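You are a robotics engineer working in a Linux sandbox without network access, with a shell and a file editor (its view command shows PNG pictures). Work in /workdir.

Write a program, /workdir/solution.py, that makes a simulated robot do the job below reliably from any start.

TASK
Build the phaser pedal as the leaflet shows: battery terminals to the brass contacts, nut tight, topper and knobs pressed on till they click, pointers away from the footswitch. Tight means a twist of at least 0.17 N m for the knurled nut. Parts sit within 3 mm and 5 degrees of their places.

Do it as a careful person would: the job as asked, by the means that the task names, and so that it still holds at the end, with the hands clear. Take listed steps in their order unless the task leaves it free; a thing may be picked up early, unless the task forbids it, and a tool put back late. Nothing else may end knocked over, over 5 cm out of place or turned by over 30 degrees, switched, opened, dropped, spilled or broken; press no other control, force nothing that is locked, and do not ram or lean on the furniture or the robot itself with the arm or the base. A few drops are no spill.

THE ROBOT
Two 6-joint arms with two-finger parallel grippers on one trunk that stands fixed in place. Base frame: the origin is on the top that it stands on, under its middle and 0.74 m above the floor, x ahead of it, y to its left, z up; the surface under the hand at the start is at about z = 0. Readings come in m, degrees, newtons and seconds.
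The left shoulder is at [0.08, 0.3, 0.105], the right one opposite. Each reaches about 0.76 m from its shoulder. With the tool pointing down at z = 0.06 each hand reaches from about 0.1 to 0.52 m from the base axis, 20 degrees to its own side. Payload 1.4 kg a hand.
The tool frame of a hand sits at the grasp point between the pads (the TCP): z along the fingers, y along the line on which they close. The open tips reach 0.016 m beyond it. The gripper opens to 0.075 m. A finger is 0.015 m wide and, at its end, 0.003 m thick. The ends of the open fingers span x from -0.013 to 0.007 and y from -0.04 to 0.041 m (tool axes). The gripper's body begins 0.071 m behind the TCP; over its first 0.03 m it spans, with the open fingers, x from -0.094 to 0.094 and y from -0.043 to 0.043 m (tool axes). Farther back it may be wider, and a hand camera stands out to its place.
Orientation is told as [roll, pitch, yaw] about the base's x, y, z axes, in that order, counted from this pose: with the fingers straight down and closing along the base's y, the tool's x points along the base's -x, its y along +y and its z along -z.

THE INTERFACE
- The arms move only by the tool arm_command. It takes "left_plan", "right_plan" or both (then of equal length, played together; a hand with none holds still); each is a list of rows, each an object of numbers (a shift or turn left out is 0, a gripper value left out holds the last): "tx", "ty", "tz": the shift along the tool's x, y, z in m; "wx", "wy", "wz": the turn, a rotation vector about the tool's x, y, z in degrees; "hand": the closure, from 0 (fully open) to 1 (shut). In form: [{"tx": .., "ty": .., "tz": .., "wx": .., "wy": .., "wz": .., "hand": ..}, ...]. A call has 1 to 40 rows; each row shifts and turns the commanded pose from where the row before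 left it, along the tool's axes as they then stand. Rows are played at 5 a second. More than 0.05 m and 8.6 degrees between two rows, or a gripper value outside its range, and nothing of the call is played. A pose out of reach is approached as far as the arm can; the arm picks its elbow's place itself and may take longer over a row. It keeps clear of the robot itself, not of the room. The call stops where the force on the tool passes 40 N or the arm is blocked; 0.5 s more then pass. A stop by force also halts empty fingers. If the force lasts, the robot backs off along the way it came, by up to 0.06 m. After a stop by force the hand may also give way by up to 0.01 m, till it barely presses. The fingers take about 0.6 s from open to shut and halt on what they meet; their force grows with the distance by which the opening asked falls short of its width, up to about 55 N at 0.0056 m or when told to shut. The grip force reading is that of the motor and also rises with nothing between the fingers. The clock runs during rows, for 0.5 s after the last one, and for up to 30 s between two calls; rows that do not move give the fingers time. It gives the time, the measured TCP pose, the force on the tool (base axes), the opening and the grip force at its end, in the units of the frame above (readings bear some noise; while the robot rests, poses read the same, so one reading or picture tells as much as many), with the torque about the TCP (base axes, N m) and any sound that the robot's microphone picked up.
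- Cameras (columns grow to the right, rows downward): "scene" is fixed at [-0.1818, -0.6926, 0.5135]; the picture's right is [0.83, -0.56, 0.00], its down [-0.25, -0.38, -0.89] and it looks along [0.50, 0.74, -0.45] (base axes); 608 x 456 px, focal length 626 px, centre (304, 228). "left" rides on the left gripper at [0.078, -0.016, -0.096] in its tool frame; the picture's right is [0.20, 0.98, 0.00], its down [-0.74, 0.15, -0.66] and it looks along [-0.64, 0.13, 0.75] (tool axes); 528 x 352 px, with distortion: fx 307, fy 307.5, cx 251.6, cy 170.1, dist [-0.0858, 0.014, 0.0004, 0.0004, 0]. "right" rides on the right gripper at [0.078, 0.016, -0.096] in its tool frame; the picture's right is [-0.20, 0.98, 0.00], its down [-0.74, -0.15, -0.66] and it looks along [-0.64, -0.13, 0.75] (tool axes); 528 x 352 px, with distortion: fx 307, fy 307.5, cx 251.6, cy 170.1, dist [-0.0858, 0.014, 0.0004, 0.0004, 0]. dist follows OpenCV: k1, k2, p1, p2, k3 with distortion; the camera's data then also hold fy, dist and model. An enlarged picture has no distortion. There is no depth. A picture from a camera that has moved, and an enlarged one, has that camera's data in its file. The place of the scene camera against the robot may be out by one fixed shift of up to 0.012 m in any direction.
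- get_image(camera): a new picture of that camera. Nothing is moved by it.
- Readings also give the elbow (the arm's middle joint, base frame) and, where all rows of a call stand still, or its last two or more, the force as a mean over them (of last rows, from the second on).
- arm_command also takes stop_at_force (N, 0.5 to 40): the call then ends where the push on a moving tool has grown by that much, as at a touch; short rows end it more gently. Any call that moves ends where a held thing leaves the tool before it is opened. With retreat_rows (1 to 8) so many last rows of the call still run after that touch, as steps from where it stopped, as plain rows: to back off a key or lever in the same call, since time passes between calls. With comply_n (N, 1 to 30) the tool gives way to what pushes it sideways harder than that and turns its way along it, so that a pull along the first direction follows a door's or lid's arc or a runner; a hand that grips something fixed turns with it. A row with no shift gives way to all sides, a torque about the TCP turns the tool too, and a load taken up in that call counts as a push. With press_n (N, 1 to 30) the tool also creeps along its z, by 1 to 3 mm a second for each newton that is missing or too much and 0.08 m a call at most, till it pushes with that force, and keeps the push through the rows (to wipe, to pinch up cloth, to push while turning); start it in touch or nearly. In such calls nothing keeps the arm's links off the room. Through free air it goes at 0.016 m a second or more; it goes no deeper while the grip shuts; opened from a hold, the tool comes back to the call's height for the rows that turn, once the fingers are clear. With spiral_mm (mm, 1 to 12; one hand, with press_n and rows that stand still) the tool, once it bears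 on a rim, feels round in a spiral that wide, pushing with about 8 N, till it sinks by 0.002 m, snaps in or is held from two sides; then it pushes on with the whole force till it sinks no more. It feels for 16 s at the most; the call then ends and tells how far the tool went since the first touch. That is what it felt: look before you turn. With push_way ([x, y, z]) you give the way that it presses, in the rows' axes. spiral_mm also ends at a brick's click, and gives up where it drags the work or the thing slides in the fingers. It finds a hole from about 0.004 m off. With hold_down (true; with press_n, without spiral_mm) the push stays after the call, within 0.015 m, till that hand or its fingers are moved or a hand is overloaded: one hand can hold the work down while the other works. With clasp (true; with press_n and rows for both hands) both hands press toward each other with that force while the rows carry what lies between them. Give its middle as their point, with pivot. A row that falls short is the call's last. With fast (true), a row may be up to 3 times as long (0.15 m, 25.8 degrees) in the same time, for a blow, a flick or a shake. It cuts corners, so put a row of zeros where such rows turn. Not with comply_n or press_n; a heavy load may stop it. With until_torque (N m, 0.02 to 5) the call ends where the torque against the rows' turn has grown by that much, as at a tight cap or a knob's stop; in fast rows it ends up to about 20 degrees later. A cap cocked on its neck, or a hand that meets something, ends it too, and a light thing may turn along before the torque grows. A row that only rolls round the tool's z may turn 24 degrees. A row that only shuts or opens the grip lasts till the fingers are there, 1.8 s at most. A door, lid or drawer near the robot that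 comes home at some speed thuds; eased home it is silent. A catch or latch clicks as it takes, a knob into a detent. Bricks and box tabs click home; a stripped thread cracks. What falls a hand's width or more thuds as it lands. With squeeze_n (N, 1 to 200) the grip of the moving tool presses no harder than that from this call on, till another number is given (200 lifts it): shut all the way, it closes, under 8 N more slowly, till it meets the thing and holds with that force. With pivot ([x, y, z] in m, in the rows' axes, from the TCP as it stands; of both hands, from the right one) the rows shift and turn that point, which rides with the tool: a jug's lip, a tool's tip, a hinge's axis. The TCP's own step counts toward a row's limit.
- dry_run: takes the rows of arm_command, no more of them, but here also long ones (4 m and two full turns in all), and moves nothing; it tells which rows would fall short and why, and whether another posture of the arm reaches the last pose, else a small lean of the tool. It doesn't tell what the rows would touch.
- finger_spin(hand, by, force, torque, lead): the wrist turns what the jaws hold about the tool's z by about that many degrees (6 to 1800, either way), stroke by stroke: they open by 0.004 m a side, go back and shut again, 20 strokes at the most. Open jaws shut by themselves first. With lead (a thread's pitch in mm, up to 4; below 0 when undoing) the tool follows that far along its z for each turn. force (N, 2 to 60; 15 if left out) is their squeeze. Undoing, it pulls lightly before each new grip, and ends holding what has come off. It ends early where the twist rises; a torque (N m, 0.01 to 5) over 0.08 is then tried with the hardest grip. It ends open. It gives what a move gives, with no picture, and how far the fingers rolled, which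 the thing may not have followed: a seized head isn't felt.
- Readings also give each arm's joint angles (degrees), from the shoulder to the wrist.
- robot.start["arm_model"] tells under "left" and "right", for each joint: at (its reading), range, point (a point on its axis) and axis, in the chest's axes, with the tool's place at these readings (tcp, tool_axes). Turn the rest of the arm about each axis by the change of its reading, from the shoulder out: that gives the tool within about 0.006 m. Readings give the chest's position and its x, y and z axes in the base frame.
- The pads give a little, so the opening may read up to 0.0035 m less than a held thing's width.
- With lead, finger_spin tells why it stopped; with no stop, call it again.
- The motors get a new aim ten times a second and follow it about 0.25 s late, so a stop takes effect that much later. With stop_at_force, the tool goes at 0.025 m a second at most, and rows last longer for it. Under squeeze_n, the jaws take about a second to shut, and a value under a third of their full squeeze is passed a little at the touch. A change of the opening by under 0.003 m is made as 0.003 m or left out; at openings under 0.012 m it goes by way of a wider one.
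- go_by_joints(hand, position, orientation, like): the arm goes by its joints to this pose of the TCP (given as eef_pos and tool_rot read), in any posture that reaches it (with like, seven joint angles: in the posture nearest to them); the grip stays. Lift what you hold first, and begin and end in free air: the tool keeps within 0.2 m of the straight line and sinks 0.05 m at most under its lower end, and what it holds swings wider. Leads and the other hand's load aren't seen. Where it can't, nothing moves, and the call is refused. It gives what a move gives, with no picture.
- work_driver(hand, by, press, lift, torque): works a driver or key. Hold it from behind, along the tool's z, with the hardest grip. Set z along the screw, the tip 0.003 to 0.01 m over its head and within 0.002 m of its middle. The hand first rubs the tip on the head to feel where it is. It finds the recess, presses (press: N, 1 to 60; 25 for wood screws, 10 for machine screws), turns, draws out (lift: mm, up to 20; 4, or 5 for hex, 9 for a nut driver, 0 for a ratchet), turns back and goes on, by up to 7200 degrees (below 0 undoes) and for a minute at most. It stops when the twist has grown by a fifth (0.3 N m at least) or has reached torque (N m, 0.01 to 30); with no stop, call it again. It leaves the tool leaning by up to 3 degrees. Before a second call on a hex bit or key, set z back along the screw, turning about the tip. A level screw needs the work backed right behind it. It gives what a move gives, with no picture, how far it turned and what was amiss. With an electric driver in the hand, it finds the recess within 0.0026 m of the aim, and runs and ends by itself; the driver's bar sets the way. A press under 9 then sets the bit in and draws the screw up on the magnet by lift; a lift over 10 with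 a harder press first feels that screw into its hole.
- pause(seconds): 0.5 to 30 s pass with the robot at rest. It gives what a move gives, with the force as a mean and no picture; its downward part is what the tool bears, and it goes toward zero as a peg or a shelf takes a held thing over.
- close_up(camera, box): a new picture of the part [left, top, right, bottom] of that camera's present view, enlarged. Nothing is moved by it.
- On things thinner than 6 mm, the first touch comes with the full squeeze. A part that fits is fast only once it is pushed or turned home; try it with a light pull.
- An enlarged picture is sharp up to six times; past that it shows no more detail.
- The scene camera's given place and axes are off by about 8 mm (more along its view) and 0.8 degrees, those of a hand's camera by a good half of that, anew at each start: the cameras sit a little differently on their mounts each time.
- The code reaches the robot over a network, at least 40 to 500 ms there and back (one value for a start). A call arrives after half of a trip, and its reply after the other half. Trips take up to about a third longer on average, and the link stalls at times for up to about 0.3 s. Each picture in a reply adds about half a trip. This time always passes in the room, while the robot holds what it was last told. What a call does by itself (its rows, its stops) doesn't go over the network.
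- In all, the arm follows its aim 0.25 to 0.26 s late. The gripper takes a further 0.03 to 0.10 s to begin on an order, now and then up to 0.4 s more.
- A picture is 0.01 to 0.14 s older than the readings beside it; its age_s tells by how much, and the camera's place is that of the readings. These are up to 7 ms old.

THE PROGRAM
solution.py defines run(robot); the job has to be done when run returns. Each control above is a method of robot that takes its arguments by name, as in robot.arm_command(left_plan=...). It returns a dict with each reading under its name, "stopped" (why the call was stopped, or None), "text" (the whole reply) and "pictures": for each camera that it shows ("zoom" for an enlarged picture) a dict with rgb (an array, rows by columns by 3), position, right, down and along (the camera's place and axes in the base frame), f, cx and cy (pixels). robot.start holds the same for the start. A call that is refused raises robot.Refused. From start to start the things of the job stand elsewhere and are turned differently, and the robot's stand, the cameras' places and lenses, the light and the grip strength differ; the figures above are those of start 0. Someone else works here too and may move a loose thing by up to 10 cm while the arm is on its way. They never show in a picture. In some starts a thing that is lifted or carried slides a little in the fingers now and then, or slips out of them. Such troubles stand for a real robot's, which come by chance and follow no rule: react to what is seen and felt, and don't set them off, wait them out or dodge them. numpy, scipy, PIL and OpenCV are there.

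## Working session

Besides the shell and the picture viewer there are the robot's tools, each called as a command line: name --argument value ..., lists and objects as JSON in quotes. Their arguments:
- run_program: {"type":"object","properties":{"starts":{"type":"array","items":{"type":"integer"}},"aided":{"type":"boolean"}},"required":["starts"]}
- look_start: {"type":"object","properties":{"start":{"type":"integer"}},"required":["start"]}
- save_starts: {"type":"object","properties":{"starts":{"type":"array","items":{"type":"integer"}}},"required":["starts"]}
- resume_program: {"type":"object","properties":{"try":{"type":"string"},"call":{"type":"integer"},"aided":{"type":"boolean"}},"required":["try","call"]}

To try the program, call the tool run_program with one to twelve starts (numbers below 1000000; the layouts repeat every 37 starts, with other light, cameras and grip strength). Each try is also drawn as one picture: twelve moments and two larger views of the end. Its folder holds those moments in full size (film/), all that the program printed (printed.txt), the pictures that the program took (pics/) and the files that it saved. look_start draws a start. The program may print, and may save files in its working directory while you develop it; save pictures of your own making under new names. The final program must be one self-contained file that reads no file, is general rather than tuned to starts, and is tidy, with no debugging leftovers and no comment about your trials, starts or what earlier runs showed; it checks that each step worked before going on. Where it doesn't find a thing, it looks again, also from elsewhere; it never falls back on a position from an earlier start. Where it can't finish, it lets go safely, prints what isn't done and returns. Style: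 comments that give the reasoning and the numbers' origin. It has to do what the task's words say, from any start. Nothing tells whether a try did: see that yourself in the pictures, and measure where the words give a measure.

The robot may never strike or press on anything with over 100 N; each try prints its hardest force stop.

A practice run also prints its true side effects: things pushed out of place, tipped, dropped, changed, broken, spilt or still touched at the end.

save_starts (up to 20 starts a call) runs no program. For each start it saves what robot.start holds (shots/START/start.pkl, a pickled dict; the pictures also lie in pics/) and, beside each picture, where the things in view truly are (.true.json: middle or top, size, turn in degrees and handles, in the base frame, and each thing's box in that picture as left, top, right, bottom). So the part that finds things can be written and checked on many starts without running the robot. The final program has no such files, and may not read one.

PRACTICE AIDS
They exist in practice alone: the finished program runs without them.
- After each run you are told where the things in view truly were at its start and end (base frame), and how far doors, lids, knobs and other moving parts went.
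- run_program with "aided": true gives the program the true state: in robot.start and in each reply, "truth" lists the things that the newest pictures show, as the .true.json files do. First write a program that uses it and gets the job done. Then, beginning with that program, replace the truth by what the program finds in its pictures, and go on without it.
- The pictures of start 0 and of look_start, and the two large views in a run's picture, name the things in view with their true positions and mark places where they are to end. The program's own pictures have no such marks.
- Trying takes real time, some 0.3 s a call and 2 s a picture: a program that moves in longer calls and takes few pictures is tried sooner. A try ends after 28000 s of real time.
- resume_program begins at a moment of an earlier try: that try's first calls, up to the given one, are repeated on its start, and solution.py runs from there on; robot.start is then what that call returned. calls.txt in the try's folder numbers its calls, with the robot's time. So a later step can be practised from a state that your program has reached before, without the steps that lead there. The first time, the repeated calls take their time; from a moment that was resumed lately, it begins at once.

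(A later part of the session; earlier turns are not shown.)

View /workdir/tmp/a.png

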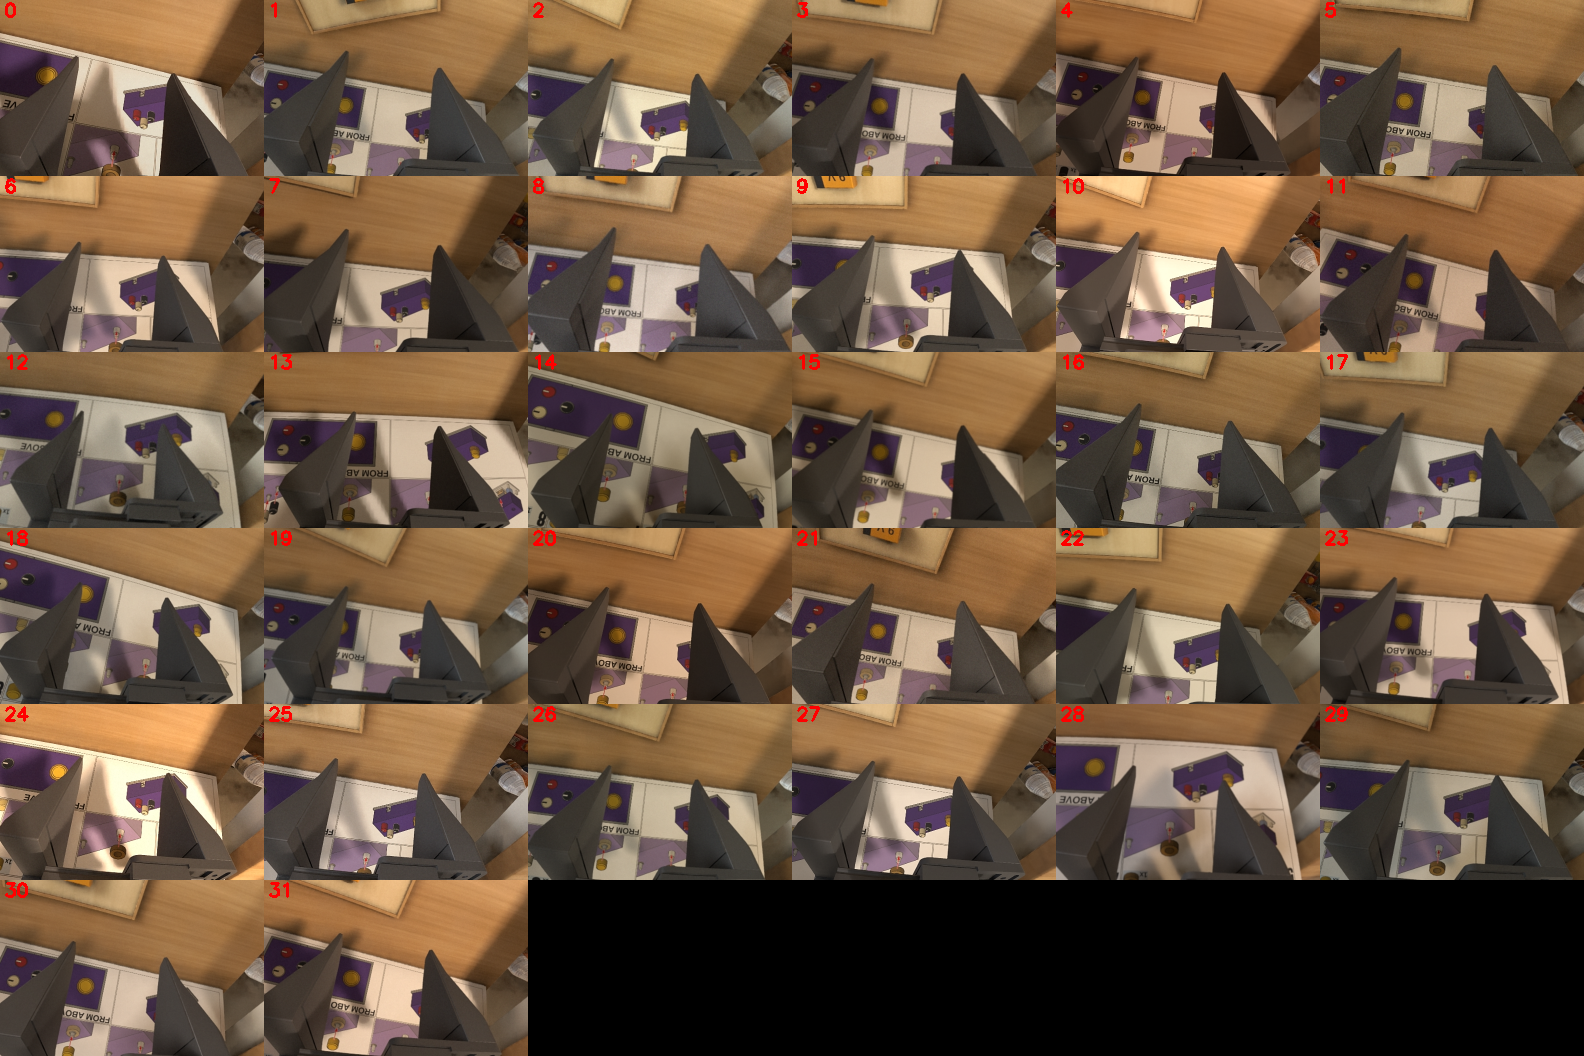

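run_program --starts '[311,312,313,314,315,316,317,318,319,320,321,322]'

```text
start 311: the program ran to its end; ended at 617 s after 515 calls; force stops 0; side effects: none; picture: runs/052_start311/film.png
truly, at the start (base frame, m): pedal base middle [0.244, -0.015, 0.034], turned -90.0 degrees; pedal jack middle [0.238, 0.272, 0.016], turned -94.0 degrees; pedal jack middle [0.293, 0.268, 0.016], turned -94.0 degrees; block battery middle [0.353, 0.222, 0.015], turned -94.0 degrees; phaser circuit board middle [0.253, 0.2, 0.032], turned -94.0 degrees; pedal shell middle [0.288, -0.16, 0.027], turned -86.0 degrees; footswitch topper middle [0.264, -0.263, 0.013], turned 4.0 degrees; pointer knob middle [0.291, -0.217, 0.015], turned -86.0 degrees; pointer knob middle [0.324, -0.259, 0.015], turned -86.0 degrees; pointer knob middle [0.351, -0.214, 0.015], turned -86.0 degrees; teal band t-shirt middle [0.513, -0.271, 0.032], its own corners (two of the hem, then the upper outer ends) [[0.434, -0.275, 0.001], [0.506, -0.267, 0.001], [0.562, -0.369, 0.001], [0.458, -0.194, 0.001]], the middle of its top edge [0.597, -0.293, 0.005], 21% lying open; pedal electronics board middle [0.295, 0.227, 0.008], turned -94.0 degrees; pedal leaflet middle [0.579, 0.302, 0.133], turned -92.0 degrees; pedal hardware board middle [0.29, -0.199, 0.005], turned -86.0 degrees
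truly, at the end (base frame, m): pedal base middle [0.243, -0.015, 0.034], turned -90.0 degrees; pedal jack middle [0.271, -0.033, 0.017], turned -90.0 degrees; pedal jack middle [0.271, 0.003, 0.017], turned 90.0 degrees; block battery middle [0.224, -0.015, 0.016], turned -90.0 degrees; pedal shell middle [0.243, -0.016, 0.028], turned -90.0 degrees; knurled nut middle [0.194, -0.015, 0.053], turned -23.0 degrees; footswitch topper middle [0.194, -0.015, 0.066], turned 0.0 degrees; pointer knob middle [0.289, -0.001, 0.059], turned -90.0 degrees; pointer knob middle [0.289, -0.029, 0.059], turned -89.0 degrees; pointer knob middle [0.262, -0.015, 0.059], turned -90.0 degrees; pedal hardware board middle [0.29, -0.199, 0.005], turned -86.0 degrees; pedal electronics board middle [0.295, 0.227, 0.008], turned -94.0 degrees; teal band t-shirt middle [0.513, -0.271, 0.032], its own corners (two of the hem, then the upper outer ends) [[0.434, -0.275, 0.001], [0.506, -0.267, 0.001], [0.562, -0.369, 0.001], [0.458, -0.194, 0.001]], the middle of its top edge [0.597, -0.293, 0.005], 21% lying open; pedal leaflet middle [0.579, 0.302, 0.133], turned -92.0 degrees
The pedal is built.
real 1069.7004923820496 cpu 44.779926396

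start 312: the program ran to its end; ended at 665 s after 516 calls; force stops 0; side effects: none; picture: runs/052_start312/film.png
truly, at the start (base frame, m): pedal base middle [0.302, -0.027, 0.034], turned -81.0 degrees; pedal jack middle [0.23, 0.274, 0.016], turned -89.0 degrees; pedal jack middle [0.285, 0.275, 0.016], turned -89.0 degrees; block battery middle [0.349, 0.235, 0.015], turned -89.0 degrees; phaser circuit board middle [0.251, 0.204, 0.032], turned -89.0 degrees; pedal shell middle [0.3, -0.146, 0.027], turned -92.0 degrees; knurled nut middle [0.238, -0.201, 0.011], turned -2.0 degrees; footswitch topper middle [0.266, -0.247, 0.013], turned -2.0 degrees; pointer knob middle [0.326, -0.249, 0.015], turned -92.0 degrees; pointer knob middle [0.358, -0.207, 0.015], turned -92.0 degrees; teal band t-shirt middle [0.513, -0.271, 0.032], its own corners (two of the hem, then the upper outer ends) [[0.434, -0.275, 0.001], [0.506, -0.267, 0.001], [0.562, -0.369, 0.001], [0.458, -0.194, 0.001]], the middle of its top edge [0.597, -0.293, 0.005], 21% lying open; pedal electronics board middle [0.291, 0.234, 0.008], turned -89.0 degrees; pedal leaflet middle [0.573, 0.29, 0.133], turned -90.0 degrees; pedal hardware board middle [0.299, -0.186, 0.005], turned -92.0 degrees
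truly, at the end (base frame, m): pedal base middle [0.302, -0.027, 0.034], turned -80.0 degrees; pedal jack middle [0.332, -0.041, 0.017], turned -80.0 degrees; pedal jack middle [0.326, -0.005, 0.017], turned 100.0 degrees; block battery middle [0.283, -0.032, 0.016], turned -80.0 degrees; pedal shell middle [0.301, -0.027, 0.028], turned -80.0 degrees; knurled nut middle [0.253, -0.036, 0.053], turned -14.0 degrees; footswitch topper middle [0.253, -0.036, 0.066], turned 9.0 degrees; pointer knob middle [0.344, -0.006, 0.059], turned -79.0 degrees; pointer knob middle [0.349, -0.033, 0.059], turned -79.0 degrees; pointer knob middle [0.32, -0.024, 0.059], turned -79.0 degrees; pedal electronics board middle [0.291, 0.234, 0.008], turned -89.0 degrees; pedal hardware board middle [0.299, -0.186, 0.005], turned -93.0 degrees; teal band t-shirt middle [0.513, -0.271, 0.032], its own corners (two of the hem, then the upper outer ends) [[0.434, -0.275, 0.001], [0.506, -0.267, 0.001], [0.562, -0.369, 0.001], [0.458, -0.194, 0.001]], the middle of its top edge [0.597, -0.293, 0.005], 21% lying open; pedal leaflet middle [0.573, 0.29, 0.133], turned -90.0 degrees
The pedal is built.
real 1114.9708020687103 cpu 46.338920756

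start 313: the program ran to its end; ended at 543 s after 519 calls; force stops 0; side effects: none; picture: runs/052_start313/film.png
truly, at the start (base frame, m): pedal base middle [0.281, -0.06, 0.034], turned -98.0 degrees; pedal jack middle [0.244, 0.228, 0.016], turned -82.0 degrees; pedal jack middle [0.298, 0.236, 0.016], turned -82.0 degrees; block battery middle [0.366, 0.204, 0.015], turned -82.0 degrees; phaser circuit board middle [0.273, 0.161, 0.032], turned -82.0 degrees; pedal shell middle [0.29, -0.195, 0.027], turned -90.0 degrees; knurled nut middle [0.23, -0.253, 0.011], turned 0.0 degrees; footswitch topper middle [0.26, -0.297, 0.013], turned 0.0 degrees; pointer knob middle [0.35, -0.253, 0.015], turned -90.0 degrees; teal band t-shirt middle [0.513, -0.321, 0.032], its own corners (two of the hem, then the upper outer ends) [[0.434, -0.325, 0.001], [0.506, -0.317, 0.001], [0.562, -0.419, 0.001], [0.458, -0.244, 0.001]], the middle of its top edge [0.597, -0.343, 0.005], 21% lying open; pedal hardware board middle [0.29, -0.235, 0.005], turned -90.0 degrees; pedal electronics board middle [0.308, 0.196, 0.008], turned -82.0 degrees; pedal leaflet middle [0.586, 0.24, 0.133], turned -90.0 degrees; lantern pane middle [0.363, 0.305, -0.217], turned -90.0 degrees; lantern pane middle [0.311, 0.305, -0.217], turned -90.0 degrees; lantern pane middle [0.363, 0.397, -0.217], turned -90.0 degrees
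truly, at the end (base frame, m): pedal base middle [0.28, -0.065, 0.034], turned -104.0 degrees; pedal jack middle [0.303, -0.09, 0.017], turned -104.0 degrees; pedal jack middle [0.312, -0.055, 0.017], turned 76.0 degrees; block battery middle [0.262, -0.061, 0.016], turned -105.0 degrees; pedal shell middle [0.28, -0.065, 0.028], turned -104.0 degrees; knurled nut middle [0.233, -0.053, 0.053], turned -44.0 degrees; footswitch topper middle [0.233, -0.053, 0.066], turned -14.0 degrees; pointer knob middle [0.328, -0.063, 0.059], turned -103.0 degrees; pointer knob middle [0.321, -0.09, 0.059], turned -104.0 degrees; pointer knob middle [0.298, -0.07, 0.059], turned -103.0 degrees; pedal hardware board middle [0.29, -0.235, 0.005], turned -90.0 degrees; pedal electronics board middle [0.308, 0.196, 0.008], turned -82.0 degrees; teal band t-shirt middle [0.513, -0.321, 0.032], its own corners (two of the hem, then the upper outer ends) [[0.434, -0.325, 0.001], [0.506, -0.317, 0.001], [0.562, -0.419, 0.001], [0.458, -0.244, 0.001]], the middle of its top edge [0.597, -0.343, 0.005], 21% lying open; pedal leaflet middle [0.586, 0.24, 0.133], turned -90.0 degrees; lantern pane middle [0.311, 0.305, -0.217], turned -90.0 degrees; lantern pane middle [0.363, 0.305, -0.217], turned -90.0 degrees
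The pedal is built.
real 1050.7499060630798 cpu 46.27727364

start 314: the program ran to its end; ended at 628 s after 512 calls; force stops 0; side effects: none; picture: runs/052_start314/film.png
truly, at the start (base frame, m): pedal base middle [0.241, -0.018, 0.034], turned -109.0 degrees; pedal jack middle [0.184, 0.256, 0.016], turned -77.0 degrees; pedal jack middle [0.237, 0.268, 0.016], turned -77.0 degrees; block battery middle [0.308, 0.242, 0.015], turned -77.0 degrees; phaser circuit board middle [0.219, 0.191, 0.032], turned -77.0 degrees; pedal shell middle [0.247, -0.151, 0.027], turned -96.0 degrees; knurled nut middle [0.181, -0.202, 0.011], turned -6.0 degrees; footswitch topper middle [0.206, -0.249, 0.013], turned -6.0 degrees; pointer knob middle [0.265, -0.256, 0.015], turned -96.0 degrees; teal band t-shirt middle [0.463, -0.271, 0.032], its own corners (two of the hem, then the upper outer ends) [[0.384, -0.275, 0.001], [0.456, -0.267, 0.001], [0.512, -0.369, 0.001], [0.408, -0.194, 0.001]], the middle of its top edge [0.547, -0.293, 0.005], 21% lying open; pedal leaflet middle [0.52, 0.296, 0.133], turned -92.0 degrees; pedal electronics board middle [0.251, 0.229, 0.008], turned -77.0 degrees; pedal hardware board middle [0.242, -0.191, 0.005], turned -96.0 degrees
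truly, at the end (base frame, m): pedal base middle [0.241, -0.018, 0.034], turned -110.0 degrees; pedal jack middle [0.261, -0.044, 0.017], turned -110.0 degrees; pedal jack middle [0.273, -0.01, 0.017], turned 70.0 degrees; pedal shell middle [0.24, -0.018, 0.028], turned -110.0 degrees; knurled nut middle [0.195, -0.001, 0.053], turned -46.0 degrees; footswitch topper middle [0.195, -0.001, 0.066], turned -28.0 degrees; pointer knob middle [0.288, -0.02, 0.059], turned -109.0 degrees; pointer knob middle [0.279, -0.046, 0.059], turned -106.0 degrees; pointer knob middle [0.258, -0.024, 0.059], turned -109.0 degrees; pedal hardware board middle [0.243, -0.191, 0.005], turned -96.0 degrees; pedal electronics board middle [0.251, 0.229, 0.008], turned -77.0 degrees; teal band t-shirt middle [0.463, -0.271, 0.032], its own corners (two of the hem, then the upper outer ends) [[0.384, -0.275, 0.001], [0.456, -0.267, 0.001], [0.512, -0.369, 0.001], [0.408, -0.194, 0.001]], the middle of its top edge [0.547, -0.293, 0.005], 21% lying open; pedal leaflet middle [0.52, 0.296, 0.133], turned -92.0 degrees
The pedal is built.
real 1119.8399424552917 cpu 42.515839507

start 315: the program ran to its end; ended at 655 s after 643 calls; force stops 0; side effects: none; picture: runs/052_start315/film.png
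truly, at the start (base frame, m): pedal base middle [0.277, -0.031, 0.034], turned -90.0 degrees; pedal jack middle [0.241, 0.287, 0.016], turned -102.0 degrees; pedal jack middle [0.295, 0.275, 0.016], turned -102.0 degrees; block battery middle [0.348, 0.222, 0.015], turned -102.0 degrees; phaser circuit board middle [0.245, 0.213, 0.032], turned -102.0 degrees; pedal shell middle [0.304, -0.146, 0.027], turned -95.0 degrees; knurled nut middle [0.238, -0.198, 0.011], turned -5.0 degrees; footswitch topper middle [0.264, -0.245, 0.013], turned -5.0 degrees; teal band t-shirt middle [0.513, -0.271, 0.032], its own corners (two of the hem, then the upper outer ends) [[0.434, -0.275, 0.001], [0.506, -0.267, 0.001], [0.562, -0.369, 0.001], [0.458, -0.194, 0.001]], the middle of its top edge [0.597, -0.293, 0.005], 21% lying open; pedal electronics board middle [0.291, 0.234, 0.008], turned -102.0 degrees; pedal leaflet middle [0.58, 0.291, 0.133], turned -89.0 degrees; pedal hardware board middle [0.3, -0.186, 0.005], turned -95.0 degrees
truly, at the end (base frame, m): pedal base middle [0.277, -0.03, 0.034], turned -91.0 degrees; pedal jack middle [0.305, -0.049, 0.017], turned -91.0 degrees; pedal jack middle [0.305, -0.013, 0.017], turned 89.0 degrees; block battery middle [0.258, -0.03, 0.016], turned -91.0 degrees; pedal shell middle [0.277, -0.03, 0.028], turned -91.0 degrees; knurled nut middle [0.228, -0.029, 0.053], turned -57.0 degrees; footswitch topper middle [0.228, -0.029, 0.066], turned -1.0 degrees; pointer knob middle [0.323, -0.017, 0.059], turned -90.0 degrees; pointer knob middle [0.322, -0.045, 0.059], turned -90.0 degrees; pointer knob middle [0.295, -0.031, 0.059], turned -91.0 degrees; pedal electronics board middle [0.291, 0.234, 0.008], turned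 -102.0 degrees; pedal hardware board middle [0.3, -0.186, 0.005], turned -95.0 degrees; teal band t-shirt middle [0.513, -0.271, 0.032], its own corners (two of the hem, then the upper outer ends) [[0.434, -0.275, 0.001], [0.506, -0.267, 0.001], [0.562, -0.369, 0.001], [0.458, -0.194, 0.001]], the middle of its top edge [0.597, -0.293, 0.005], 21% lying open; pedal leaflet middle [0.58, 0.291, 0.133], turned -89.0 degrees
Trying again: the circuit board slipped out of the fingers.
Trying again: the nut is no longer where it was.
The pedal is built.
real 1148.4742119312286 cpu 86.380392952

start 316: the program ran to its end; ended at 485 s after 513 calls; force stops 0; side effects: none; picture: runs/052_start316/film.png
truly, at the start (base frame, m): pedal base middle [0.249, -0.037, 0.034], turned -86.0 degrees; pedal jack middle [0.23, 0.281, 0.016], turned -90.0 degrees; pedal jack middle [0.285, 0.281, 0.016], turned -90.0 degrees; block battery middle [0.348, 0.24, 0.015], turned -90.0 degrees; phaser circuit board middle [0.25, 0.21, 0.032], turned -90.0 degrees; pedal shell middle [0.299, -0.153, 0.027], turned -95.0 degrees; knurled nut middle [0.234, -0.205, 0.011], turned -5.0 degrees; footswitch topper middle [0.26, -0.252, 0.013], turned -5.0 degrees; pointer knob middle [0.294, -0.21, 0.015], turned -95.0 degrees; pointer knob middle [0.32, -0.257, 0.015], turned -95.0 degrees; pointer knob middle [0.354, -0.216, 0.015], turned -95.0 degrees; teal band t-shirt middle [0.513, -0.271, 0.032], its own corners (two of the hem, then the upper outer ends) [[0.434, -0.275, 0.001], [0.506, -0.267, 0.001], [0.562, -0.369, 0.001], [0.458, -0.194, 0.001]], the middle of its top edge [0.597, -0.293, 0.005], 21% lying open; pedal electronics board middle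 [0.29, 0.24, 0.008], turned -90.0 degrees; pedal leaflet middle [0.587, 0.309, 0.133], turned -93.0 degrees; pedal hardware board middle [0.296, -0.193, 0.005], turned -95.0 degrees
truly, at the end (base frame, m): pedal base middle [0.248, -0.037, 0.034], turned -87.0 degrees; pedal jack middle [0.277, -0.054, 0.017], turned -87.0 degrees; pedal jack middle [0.274, -0.018, 0.017], turned 93.0 degrees; block battery middle [0.229, -0.038, 0.016], turned -86.0 degrees; pedal shell middle [0.248, -0.037, 0.028], turned -87.0 degrees; knurled nut middle [0.199, -0.039, 0.053], turned -37.0 degrees; footswitch topper middle [0.199, -0.039, 0.066], turned 3.0 degrees; pointer knob middle [0.292, -0.02, 0.059], turned -86.0 degrees; pointer knob middle [0.294, -0.048, 0.059], turned -86.0 degrees; pointer knob middle [0.266, -0.036, 0.059], turned -86.0 degrees; pedal electronics board middle [0.29, 0.24, 0.008], turned -90.0 degrees; pedal hardware board middle [0.296, -0.193, 0.005], turned -95.0 degrees; teal band t-shirt middle [0.513, -0.271, 0.032], its own corners (two of the hem, then the upper outer ends) [[0.434, -0.275, 0.001], [0.506, -0.267, 0.001], [0.562, -0.369, 0.001], [0.458, -0.194, 0.001]], the middle of its top edge [0.597, -0.293, 0.005], 21% lying open; pedal leaflet middle [0.587, 0.309, 0.133], turned -93.0 degrees
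The pedal is built.
real 948.5907833576202 cpu 45.019436579

start 317: the program ran to its end; ended at 592 s after 591 calls; force stops 0; side effects: none; picture: runs/052_start317/film.png
truly, at the start (base frame, m): pedal base middle [0.252, -0.027, 0.034], turned -87.0 degrees; pedal jack middle [0.251, 0.285, 0.016], turned -92.0 degrees; pedal jack middle [0.306, 0.283, 0.016], turned -92.0 degrees; block battery middle [0.367, 0.24, 0.015], turned -92.0 degrees; phaser circuit board middle [0.268, 0.214, 0.032], turned -92.0 degrees; pedal shell middle [0.29, -0.145, 0.027], turned -90.0 degrees; knurled nut middle [0.23, -0.203, 0.011], turned 0.0 degrees; footswitch topper middle [0.26, -0.247, 0.013], turned 0.0 degrees; pointer knob middle [0.32, -0.247, 0.015], turned -90.0 degrees; teal band t-shirt middle [0.513, -0.271, 0.032], its own corners (two of the hem, then the upper outer ends) [[0.434, -0.275, 0.001], [0.506, -0.267, 0.001], [0.562, -0.369, 0.001], [0.458, -0.194, 0.001]], the middle of its top edge [0.597, -0.293, 0.005], 21% lying open; pedal electronics board middle [0.309, 0.242, 0.008], turned -92.0 degrees; pedal leaflet middle [0.586, 0.305, 0.133], turned -89.0 degrees; pedal hardware board middle [0.29, -0.185, 0.005], turned -90.0 degrees
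truly, at the end (base frame, m): pedal base middle [0.251, -0.026, 0.034], turned -88.0 degrees; pedal jack middle [0.28, -0.043, 0.017], turned -89.0 degrees; pedal jack middle [0.278, -0.007, 0.017], turned 92.0 degrees; block battery middle [0.232, -0.026, 0.016], turned -88.0 degrees; pedal shell middle [0.251, -0.026, 0.028], turned -88.0 degrees; knurled nut middle [0.202, -0.027, 0.053], turned -24.0 degrees; footswitch topper middle [0.202, -0.027, 0.066], turned 2.0 degrees; pointer knob middle [0.297, -0.01, 0.059], turned -87.0 degrees; pointer knob middle [0.298, -0.038, 0.059], turned -88.0 degrees; pointer knob middle [0.271, -0.025, 0.059], turned -88.0 degrees; pedal electronics board middle [0.309, 0.242, 0.008], turned -92.0 degrees; pedal hardware board middle [0.29, -0.185, 0.005], turned -90.0 degrees; teal band t-shirt middle [0.513, -0.271, 0.032], its own corners (two of the hem, then the upper outer ends) [[0.434, -0.275, 0.001], [0.506, -0.267, 0.001], [0.562, -0.369, 0.001], [0.458, -0.194, 0.001]], the middle of its top edge [0.597, -0.293, 0.005], 21% lying open; pedal leaflet middle [0.586, 0.305, 0.133], turned -89.0 degrees; cress seedling middle [-0.1, -0.57, 0.173], turned 80.0 degrees
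truly, parts that move: heated propagator warmth selector turns from 0 (shut) to 150 (open) degrees: 0 at the start, 0 to 0 on the way, 0 at the end
Trying again: the battery is not in its seat.
Trying again: no hand can take the battery as it lies.
Trying again: the pedal is no longer where it was.
Trying again: the pedal is no longer where it was.
Trying again: the pedal is no longer where it was.
Trying again: the shell or its neighbour is no longer where it was.
The pedal is built.
real 1051.507376909256 cpu 62.514682262

start 318: the program ran to its end; ended at 492 s after 508 calls; force stops 0; side effects: none; picture: runs/052_start318/film.png
truly, at the start (base frame, m): pedal base middle [0.258, -0.066, 0.034], turned -82.0 degrees; pedal jack middle [0.244, 0.208, 0.016], turned -82.0 degrees; pedal jack middle [0.299, 0.216, 0.016], turned -82.0 degrees; block battery middle [0.367, 0.184, 0.015], turned -82.0 degrees; phaser circuit board middle [0.274, 0.141, 0.032], turned -82.0 degrees; pedal shell middle [0.295, -0.199, 0.027], turned -94.0 degrees; knurled nut middle [0.231, -0.253, 0.011], turned -4.0 degrees; footswitch topper middle [0.258, -0.299, 0.013], turned -4.0 degrees; pointer knob middle [0.291, -0.257, 0.015], turned -94.0 degrees; pointer knob middle [0.318, -0.303, 0.015], turned -94.0 degrees; pointer knob middle [0.351, -0.261, 0.015], turned -94.0 degrees; teal band t-shirt middle [0.513, -0.321, 0.032], its own corners (two of the hem, then the upper outer ends) [[0.434, -0.325, 0.001], [0.506, -0.317, 0.001], [0.562, -0.419, 0.001], [0.458, -0.244, 0.001]], the middle of its top edge [0.597, -0.343, 0.005], 21% lying open; pedal hardware board middle [0.292, -0.239, 0.005], turned -94.0 degrees; pedal leaflet middle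 [0.573, 0.259, 0.133], turned -91.0 degrees; pedal electronics board middle [0.309, 0.176, 0.008], turned -82.0 degrees; lantern glass board middle [0.285, 0.305, -0.24], turned -90.0 degrees
truly, at the end (base frame, m): pedal base middle [0.258, -0.066, 0.034], turned -81.0 degrees; pedal jack middle [0.288, -0.08, 0.017], turned -81.0 degrees; pedal jack middle [0.282, -0.044, 0.017], turned 99.0 degrees; block battery middle [0.239, -0.069, 0.016], turned -81.0 degrees; pedal shell middle [0.257, -0.066, 0.028], turned -81.0 degrees; knurled nut middle [0.209, -0.073, 0.053], turned -13.0 degrees; footswitch topper middle [0.209, -0.073, 0.066], turned 9.0 degrees; pointer knob middle [0.3, -0.045, 0.059], turned -81.0 degrees; pointer knob middle [0.305, -0.073, 0.059], turned -81.0 degrees; pointer knob middle [0.276, -0.063, 0.059], turned -80.0 degrees; pedal hardware board middle [0.292, -0.239, 0.005], turned -94.0 degrees; pedal electronics board middle [0.309, 0.176, 0.008], turned -82.0 degrees; teal band t-shirt middle [0.513, -0.321, 0.032], its own corners (two of the hem, then the upper outer ends) [[0.434, -0.325, 0.001], [0.506, -0.317, 0.001], [0.562, -0.419, 0.001], [0.458, -0.244, 0.001]], the middle of its top edge [0.597, -0.343, 0.005], 21% lying open; pedal leaflet middle [0.573, 0.259, 0.133], turned -91.0 degrees; lantern glass board middle [0.285, 0.305, -0.24], turned -90.0 degrees
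Trying again: the battery is not in its seat.
Trying again: no hand can take the battery as it lies.
The pedal is built.
real 931.607269525528 cpu 43.467989897

start 319: the program ran to its end; ended at 508 s after 489 calls; force stops 0; side effects: none; picture: runs/052_start319/film.png
truly, at the start (base frame, m): pedal base middle [0.262, -0.029, 0.034], turned -88.0 degrees; pedal jack middle [0.226, 0.27, 0.016], turned -93.0 degrees; pedal jack middle [0.281, 0.267, 0.016], turned -93.0 degrees; block battery middle [0.341, 0.223, 0.015], turned -93.0 degrees; phaser circuit board middle [0.242, 0.198, 0.032], turned -93.0 degrees; pedal shell middle [0.288, -0.145, 0.027], turned -91.0 degrees; knurled nut middle [0.227, -0.201, 0.011], turned -1.0 degrees; footswitch topper middle [0.256, -0.246, 0.013], turned -1.0 degrees; pointer knob middle [0.287, -0.203, 0.015], turned -91.0 degrees; pointer knob middle [0.316, -0.247, 0.015], turned -91.0 degrees; pointer knob middle [0.347, -0.204, 0.015], turned -91.0 degrees; teal band t-shirt middle [0.513, -0.271, 0.032], its own corners (two of the hem, then the upper outer ends) [[0.434, -0.275, 0.001], [0.506, -0.267, 0.001], [0.562, -0.369, 0.001], [0.458, -0.194, 0.001]], the middle of its top edge [0.597, -0.293, 0.005], 21% lying open; pedal leaflet middle [0.565, 0.308, 0.133], turned -86.0 degrees; pedal electronics board middle [0.284, 0.226, 0.008], turned -93.0 degrees; pedal hardware board middle [0.287, -0.185, 0.005], turned -91.0 degrees
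truly, at the end (base frame, m): pedal base middle [0.261, -0.029, 0.034], turned -88.0 degrees; pedal jack middle [0.29, -0.047, 0.017], turned -88.0 degrees; pedal jack middle [0.288, -0.01, 0.017], turned 92.0 degrees; block battery middle [0.242, -0.031, 0.016], turned -89.0 degrees; pedal shell middle [0.261, -0.029, 0.028], turned -88.0 degrees; knurled nut middle [0.212, -0.031, 0.053], turned -22.0 degrees; footswitch topper middle [0.212, -0.031, 0.066], turned 2.0 degrees; pointer knob middle [0.306, -0.014, 0.059], turned -88.0 degrees; pointer knob middle [0.307, -0.042, 0.059], turned -88.0 degrees; pointer knob middle [0.279, -0.029, 0.059], turned -88.0 degrees; pedal electronics board middle [0.284, 0.226, 0.008], turned -93.0 degrees; pedal hardware board middle [0.287, -0.185, 0.005], turned -91.0 degrees; teal band t-shirt middle [0.513, -0.271, 0.032], its own corners (two of the hem, then the upper outer ends) [[0.434, -0.275, 0.001], [0.506, -0.267, 0.001], [0.562, -0.369, 0.001], [0.458, -0.194, 0.001]], the middle of its top edge [0.597, -0.293, 0.005], 21% lying open; pedal leaflet middle [0.565, 0.308, 0.133], turned -86.0 degrees
Trying again: the first jack is no longer where it was.
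The pedal is built.
real 936.5719084739685 cpu 43.110246872

start 320: the program ran to its end; ended at 588 s after 518 calls; force stops 0; side effects: none; picture: runs/052_start320/film.png
truly, at the start (base frame, m): pedal base middle [0.234, -0.043, 0.034], turned -87.0 degrees; pedal jack middle [0.176, 0.236, 0.016], turned -94.0 degrees; pedal jack middle [0.23, 0.232, 0.016], turned -94.0 degrees; block battery middle [0.29, 0.187, 0.015], turned -94.0 degrees; phaser circuit board middle [0.19, 0.164, 0.032], turned -94.0 degrees; pedal shell middle [0.24, -0.195, 0.027], turned -90.0 degrees; footswitch topper middle [0.21, -0.297, 0.013], turned 0.0 degrees; pointer knob middle [0.24, -0.253, 0.015], turned -90.0 degrees; pointer knob middle [0.27, -0.297, 0.015], turned -90.0 degrees; pointer knob middle [0.3, -0.253, 0.015], turned -90.0 degrees; teal band t-shirt middle [0.463, -0.321, 0.032], its own corners (two of the hem, then the upper outer ends) [[0.384, -0.325, 0.001], [0.456, -0.317, 0.001], [0.512, -0.419, 0.001], [0.408, -0.244, 0.001]], the middle of its top edge [0.547, -0.343, 0.005], 21% lying open; pedal leaflet middle [0.535, 0.26, 0.133], turned -90.0 degrees; pedal hardware board middle [0.24, -0.235, 0.005], turned -90.0 degrees; pedal electronics board middle [0.232, 0.191, 0.008], turned -94.0 degrees; kitchen scale middle [0.23, 0.7, 0.149], turned -90.0 degrees; jacket middle [0.602, -0.117, 0.49], turned -85.0 degrees
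truly, at the end (base frame, m): pedal base middle [0.233, -0.044, 0.034], turned -86.0 degrees; pedal jack middle [0.262, -0.06, 0.017], turned -87.0 degrees; pedal jack middle [0.26, -0.024, 0.017], turned 94.0 degrees; pedal shell middle [0.233, -0.044, 0.028], turned -86.0 degrees; knurled nut middle [0.184, -0.047, 0.053], turned -19.0 degrees; footswitch topper middle [0.184, -0.047, 0.066], turned 5.0 degrees; pointer knob middle [0.278, -0.027, 0.059], turned -86.0 degrees; pointer knob middle [0.28, -0.055, 0.059], turned -86.0 degrees; pointer knob middle [0.252, -0.043, 0.059], turned -86.0 degrees; pedal electronics board middle [0.232, 0.191, 0.008], turned -94.0 degrees; pedal hardware board middle [0.24, -0.235, 0.005], turned -90.0 degrees; teal band t-shirt middle [0.463, -0.321, 0.032], its own corners (two of the hem, then the upper outer ends) [[0.384, -0.325, 0.001], [0.456, -0.317, 0.001], [0.512, -0.419, 0.001], [0.408, -0.244, 0.001]], the middle of its top edge [0.547, -0.343, 0.005], 21% lying open; pedal leaflet middle [0.535, 0.26, 0.133], turned -90.0 degrees
The pedal is built.
real 1085.0727744102478 cpu 48.102294856

start 321: the program ran to its end; ended at 586 s after 495 calls; force stops 0; side effects: none; picture: runs/052_start321/film.png
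truly, at the start (base frame, m): pedal base middle [0.233, -0.065, 0.034], turned -75.0 degrees; pedal jack middle [0.24, 0.223, 0.016], turned -89.0 degrees; pedal jack middle [0.295, 0.224, 0.016], turned -89.0 degrees; block battery middle [0.359, 0.184, 0.015], turned -89.0 degrees; phaser circuit board middle [0.261, 0.153, 0.032], turned -89.0 degrees; pedal shell middle [0.298, -0.194, 0.027], turned -92.0 degrees; knurled nut middle [0.235, -0.249, 0.011], turned -2.0 degrees; footswitch topper middle [0.263, -0.294, 0.013], turned -2.0 degrees; pointer knob middle [0.295, -0.252, 0.015], turned -92.0 degrees; pointer knob middle [0.323, -0.297, 0.015], turned -92.0 degrees; pointer knob middle [0.355, -0.254, 0.015], turned -92.0 degrees; teal band t-shirt middle [0.513, -0.321, 0.032], its own corners (two of the hem, then the upper outer ends) [[0.434, -0.325, 0.001], [0.506, -0.317, 0.001], [0.562, -0.419, 0.001], [0.458, -0.244, 0.001]], the middle of its top edge [0.597, -0.343, 0.005], 21% lying open; pedal hardware board middle [0.296, -0.234, 0.005], turned -92.0 degrees; pedal leaflet middle [0.576, 0.246, 0.133], turned -92.0 degrees; pedal electronics board middle [0.301, 0.183, 0.008], turned -89.0 degrees; kitchen scale tare button middle [0.194, 0.645, 0.159], slid to -0.0 (shut 0.0, open 0.002)
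truly, at the end (base frame, m): pedal base middle [0.233, -0.065, 0.034], turned -75.0 degrees; pedal jack middle [0.264, -0.075, 0.017], turned -75.0 degrees; pedal jack middle [0.255, -0.04, 0.017], turned 105.0 degrees; block battery middle [0.214, -0.071, 0.016], turned -75.0 degrees; pedal shell middle [0.233, -0.065, 0.028], turned -75.0 degrees; knurled nut middle [0.185, -0.078, 0.053], turned -10.0 degrees; footswitch topper middle [0.185, -0.078, 0.066], turned 15.0 degrees; pointer knob middle [0.274, -0.04, 0.059], turned -75.0 degrees; pointer knob middle [0.281, -0.067, 0.059], turned -76.0 degrees; pointer knob middle [0.252, -0.06, 0.059], turned -75.0 degrees; pedal electronics board middle [0.301, 0.183, 0.008], turned -89.0 degrees; pedal hardware board middle [0.296, -0.234, 0.005], turned -92.0 degrees; teal band t-shirt middle [0.513, -0.321, 0.032], its own corners (two of the hem, then the upper outer ends) [[0.434, -0.325, 0.001], [0.506, -0.317, 0.001], [0.562, -0.419, 0.001], [0.458, -0.244, 0.001]], the middle of its top edge [0.597, -0.343, 0.005], 21% lying open; pedal leaflet middle [0.576, 0.246, 0.133], turned -92.0 degrees; kitchen scale tare button middle [0.194, 0.645, 0.159], slid to -0.0 (shut 0.0, open 0.002)
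truly, parts that move: kitchen scale tare button slides from 0 (shut) to 2 (open) mm: -0 at the start, -0 to -0 on the way, -0 at the end
The pedal is built.
real 1021.833108663559 cpu 42.135769937

start 322: the program ran to its end; ended at 524 s after 543 calls; force stops 0; side effects: none; picture: runs/052_start322/film.png
truly, at the start (base frame, m): pedal base middle [0.229, -0.019, 0.034], turned -96.0 degrees; pedal jack middle [0.236, 0.282, 0.016], turned -98.0 degrees; pedal jack middle [0.291, 0.274, 0.016], turned -98.0 degrees; block battery middle [0.348, 0.226, 0.015], turned -98.0 degrees; phaser circuit board middle [0.247, 0.209, 0.032], turned -98.0 degrees; pedal shell middle [0.299, -0.159, 0.027], turned -92.0 degrees; knurled nut middle [0.237, -0.215, 0.011], turned -2.0 degrees; footswitch topper middle [0.265, -0.26, 0.013], turned -2.0 degrees; pointer knob middle [0.325, -0.262, 0.015], turned -92.0 degrees; pointer knob middle [0.357, -0.22, 0.015], turned -92.0 degrees; teal band t-shirt middle [0.513, -0.271, 0.032], its own corners (two of the hem, then the upper outer ends) [[0.434, -0.275, 0.001], [0.506, -0.267, 0.001], [0.562, -0.369, 0.001], [0.458, -0.194, 0.001]], the middle of its top edge [0.597, -0.293, 0.005], 21% lying open; pedal electronics board middle [0.29, 0.233, 0.008], turned -98.0 degrees; pedal leaflet middle [0.569, 0.298, 0.133], turned -89.0 degrees; pedal hardware board middle [0.298, -0.199, 0.005], turned -92.0 degrees
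truly, at the end (base frame, m): pedal base middle [0.228, -0.02, 0.034], turned -96.0 degrees; pedal jack middle [0.254, -0.04, 0.017], turned -96.0 degrees; pedal jack middle [0.257, -0.004, 0.017], turned 84.0 degrees; block battery middle [0.21, -0.019, 0.016], turned -96.0 degrees; pedal shell middle [0.228, -0.02, 0.028], turned -96.0 degrees; knurled nut middle [0.179, -0.015, 0.053], turned -29.0 degrees; footswitch topper middle [0.179, -0.015, 0.066], turned -5.0 degrees; pointer knob middle [0.275, -0.01, 0.059], turned -95.0 degrees; pointer knob middle [0.272, -0.038, 0.059], turned -95.0 degrees; pointer knob middle [0.246, -0.021, 0.059], turned -95.0 degrees; pedal electronics board middle [0.29, 0.233, 0.008], turned -98.0 degrees; pedal hardware board middle [0.298, -0.199, 0.005], turned -92.0 degrees; teal band t-shirt middle [0.513, -0.271, 0.032], its own corners (two of the hem, then the upper outer ends) [[0.434, -0.275, 0.001], [0.506, -0.267, 0.001], [0.562, -0.369, 0.001], [0.458, -0.194, 0.001]], the middle of its top edge [0.597, -0.293, 0.005], 21% lying open; pedal leaflet middle [0.569, 0.298, 0.133], turned -89.0 degrees
truly, parts that move: heated propagator warmth selector turns from 0 (shut) to 150 (open) degrees: 0 at the start, 0 to 0 on the way, 0 at the end
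Trying again: the first jack is no longer where it was.
The pedal is built.
real 1038.5911448001862 cpu 48.90650298
```

```bash
cd /workdir && grep -n "battery\|TROUBLE" runs/052_start318/trace.txt | grep -v "dry\|CHECK" | sed -n '/gripped battery/,/done battery/p' | cut -c1-200
```

```text
166:111 105.2   gripped battery: opening 25.2
167:112 105.2    see battery l62 0.54/0.80 s4 len 194 d[ 0.49  0.95 -0.18 -0.02  0.46  0.34]
168:112 105.2   held battery: [-0.41 -0.29 -0.63  0.62 -0.23 -0.4 ]
171:115 109.7    see battery l63 0.53/0.77 s0 len 193 d[ 0.01  0.01 -0.01  0.07  0.06  0.02]
173:116 109.7    see battery r64 0.50/0.78 s7 len 142 d[-0.   -0.73 -0.44  0.23  0.    0.04]
174:116 109.7   watch battery: miss [ 2.68 -0.19 79.39 -2.56 -1.02 -0.11] doubt [0.14 0.11 0.11 0.16 0.17 0.15]
176:118 112.1    see battery l65 0.54/0.77 s1 len 193 d[-0.04  0.1   0.19  0.05 -0.    0.02]
178:119 112.1    see battery r66 0.38/0.71 s7 len 87 d[ 0.03 -0.32 -0.49 -0.12 -0.18  0.15]
179:119 112.1   watch battery: miss [-0.3   0.92 17.53 -0.23 -0.17 -0.03] doubt [0.06 0.06 0.09 0.15 0.14 0.12]
181:121 113.8    see battery l67 0.54/0.77 s2 len 193 d[-0.03  0.08  0.15  0.01  0.06  0.04]
183:122 113.8    see battery r68 0.37/0.74 s5 len 68 d[ 0.1  -0.17 -0.13 -0.1  -0.05  0.12]
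184:122 113.8   watch battery: miss [-0.18  0.13 11.03 -0.1  -0.03  0.04] doubt [0.06 0.05 0.08 0.13 0.13 0.11]
185:123 116.4   lowered battery to 0.0: [ 0.31 -0.12  0.92 -0.18 -0.02  0.13] F 1.5
187:125 117.8    see battery l69 0.57/0.82 s7 len 165 d[-0.27  0.5   0.78  0.29  0.15 -0.03]
190:126 117.8   watch battery: miss [-0.36  0.67  0.83  0.43  0.03 -0.  ] doubt [0.1  0.19 0.34 0.3  0.26 0.21]
194:130 122.0    see battery l71 0.58/0.84 s6 len 217 d[-0.29  0.62  2.4   0.67 -0.04  0.22]
196:131 122.0      rival battery 0.70 s23 -> 0.76 s5 len 110 d[-1.94 -2.85 -0.24 -1.83  1.98 -0.1 ] SWITCH
197:131 122.0    see battery r72 0.52/0.76 s5 len 110 d[-1.94 -2.85 -0.24 -1.83  1.98 -0.1 ]
198:131 122.0   watch battery: miss [-2.51 -1.21  1.82 -0.26  2.21  0.19] doubt [1.09 0.67 0.79 0.35 0.33 0.36]
199:131 122.0   TROUBLE the battery is not in its seat
203:135 131.9   TROUBLE no hand can take the battery as it lies
218:148 141.0    found battery l76 0.54/0.81 at [227.25 -62.62   8.11] 9.3
225:159 153.6    see battery r78 0.51/0.76 s5 len 109 d[ 0.14 -0.89 -0.59 -0.    0.05  0.11]
226:159 153.6   watch battery: miss [-0.15 -0.17  0.09 -0.32 -0.26  0.31] doubt [0.15 0.11 0.13 0.14 0.14 0.16]
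227:159 153.6  done battery [-0.15 -0.17  0.09 -0.32 -0.26  0.31]
```

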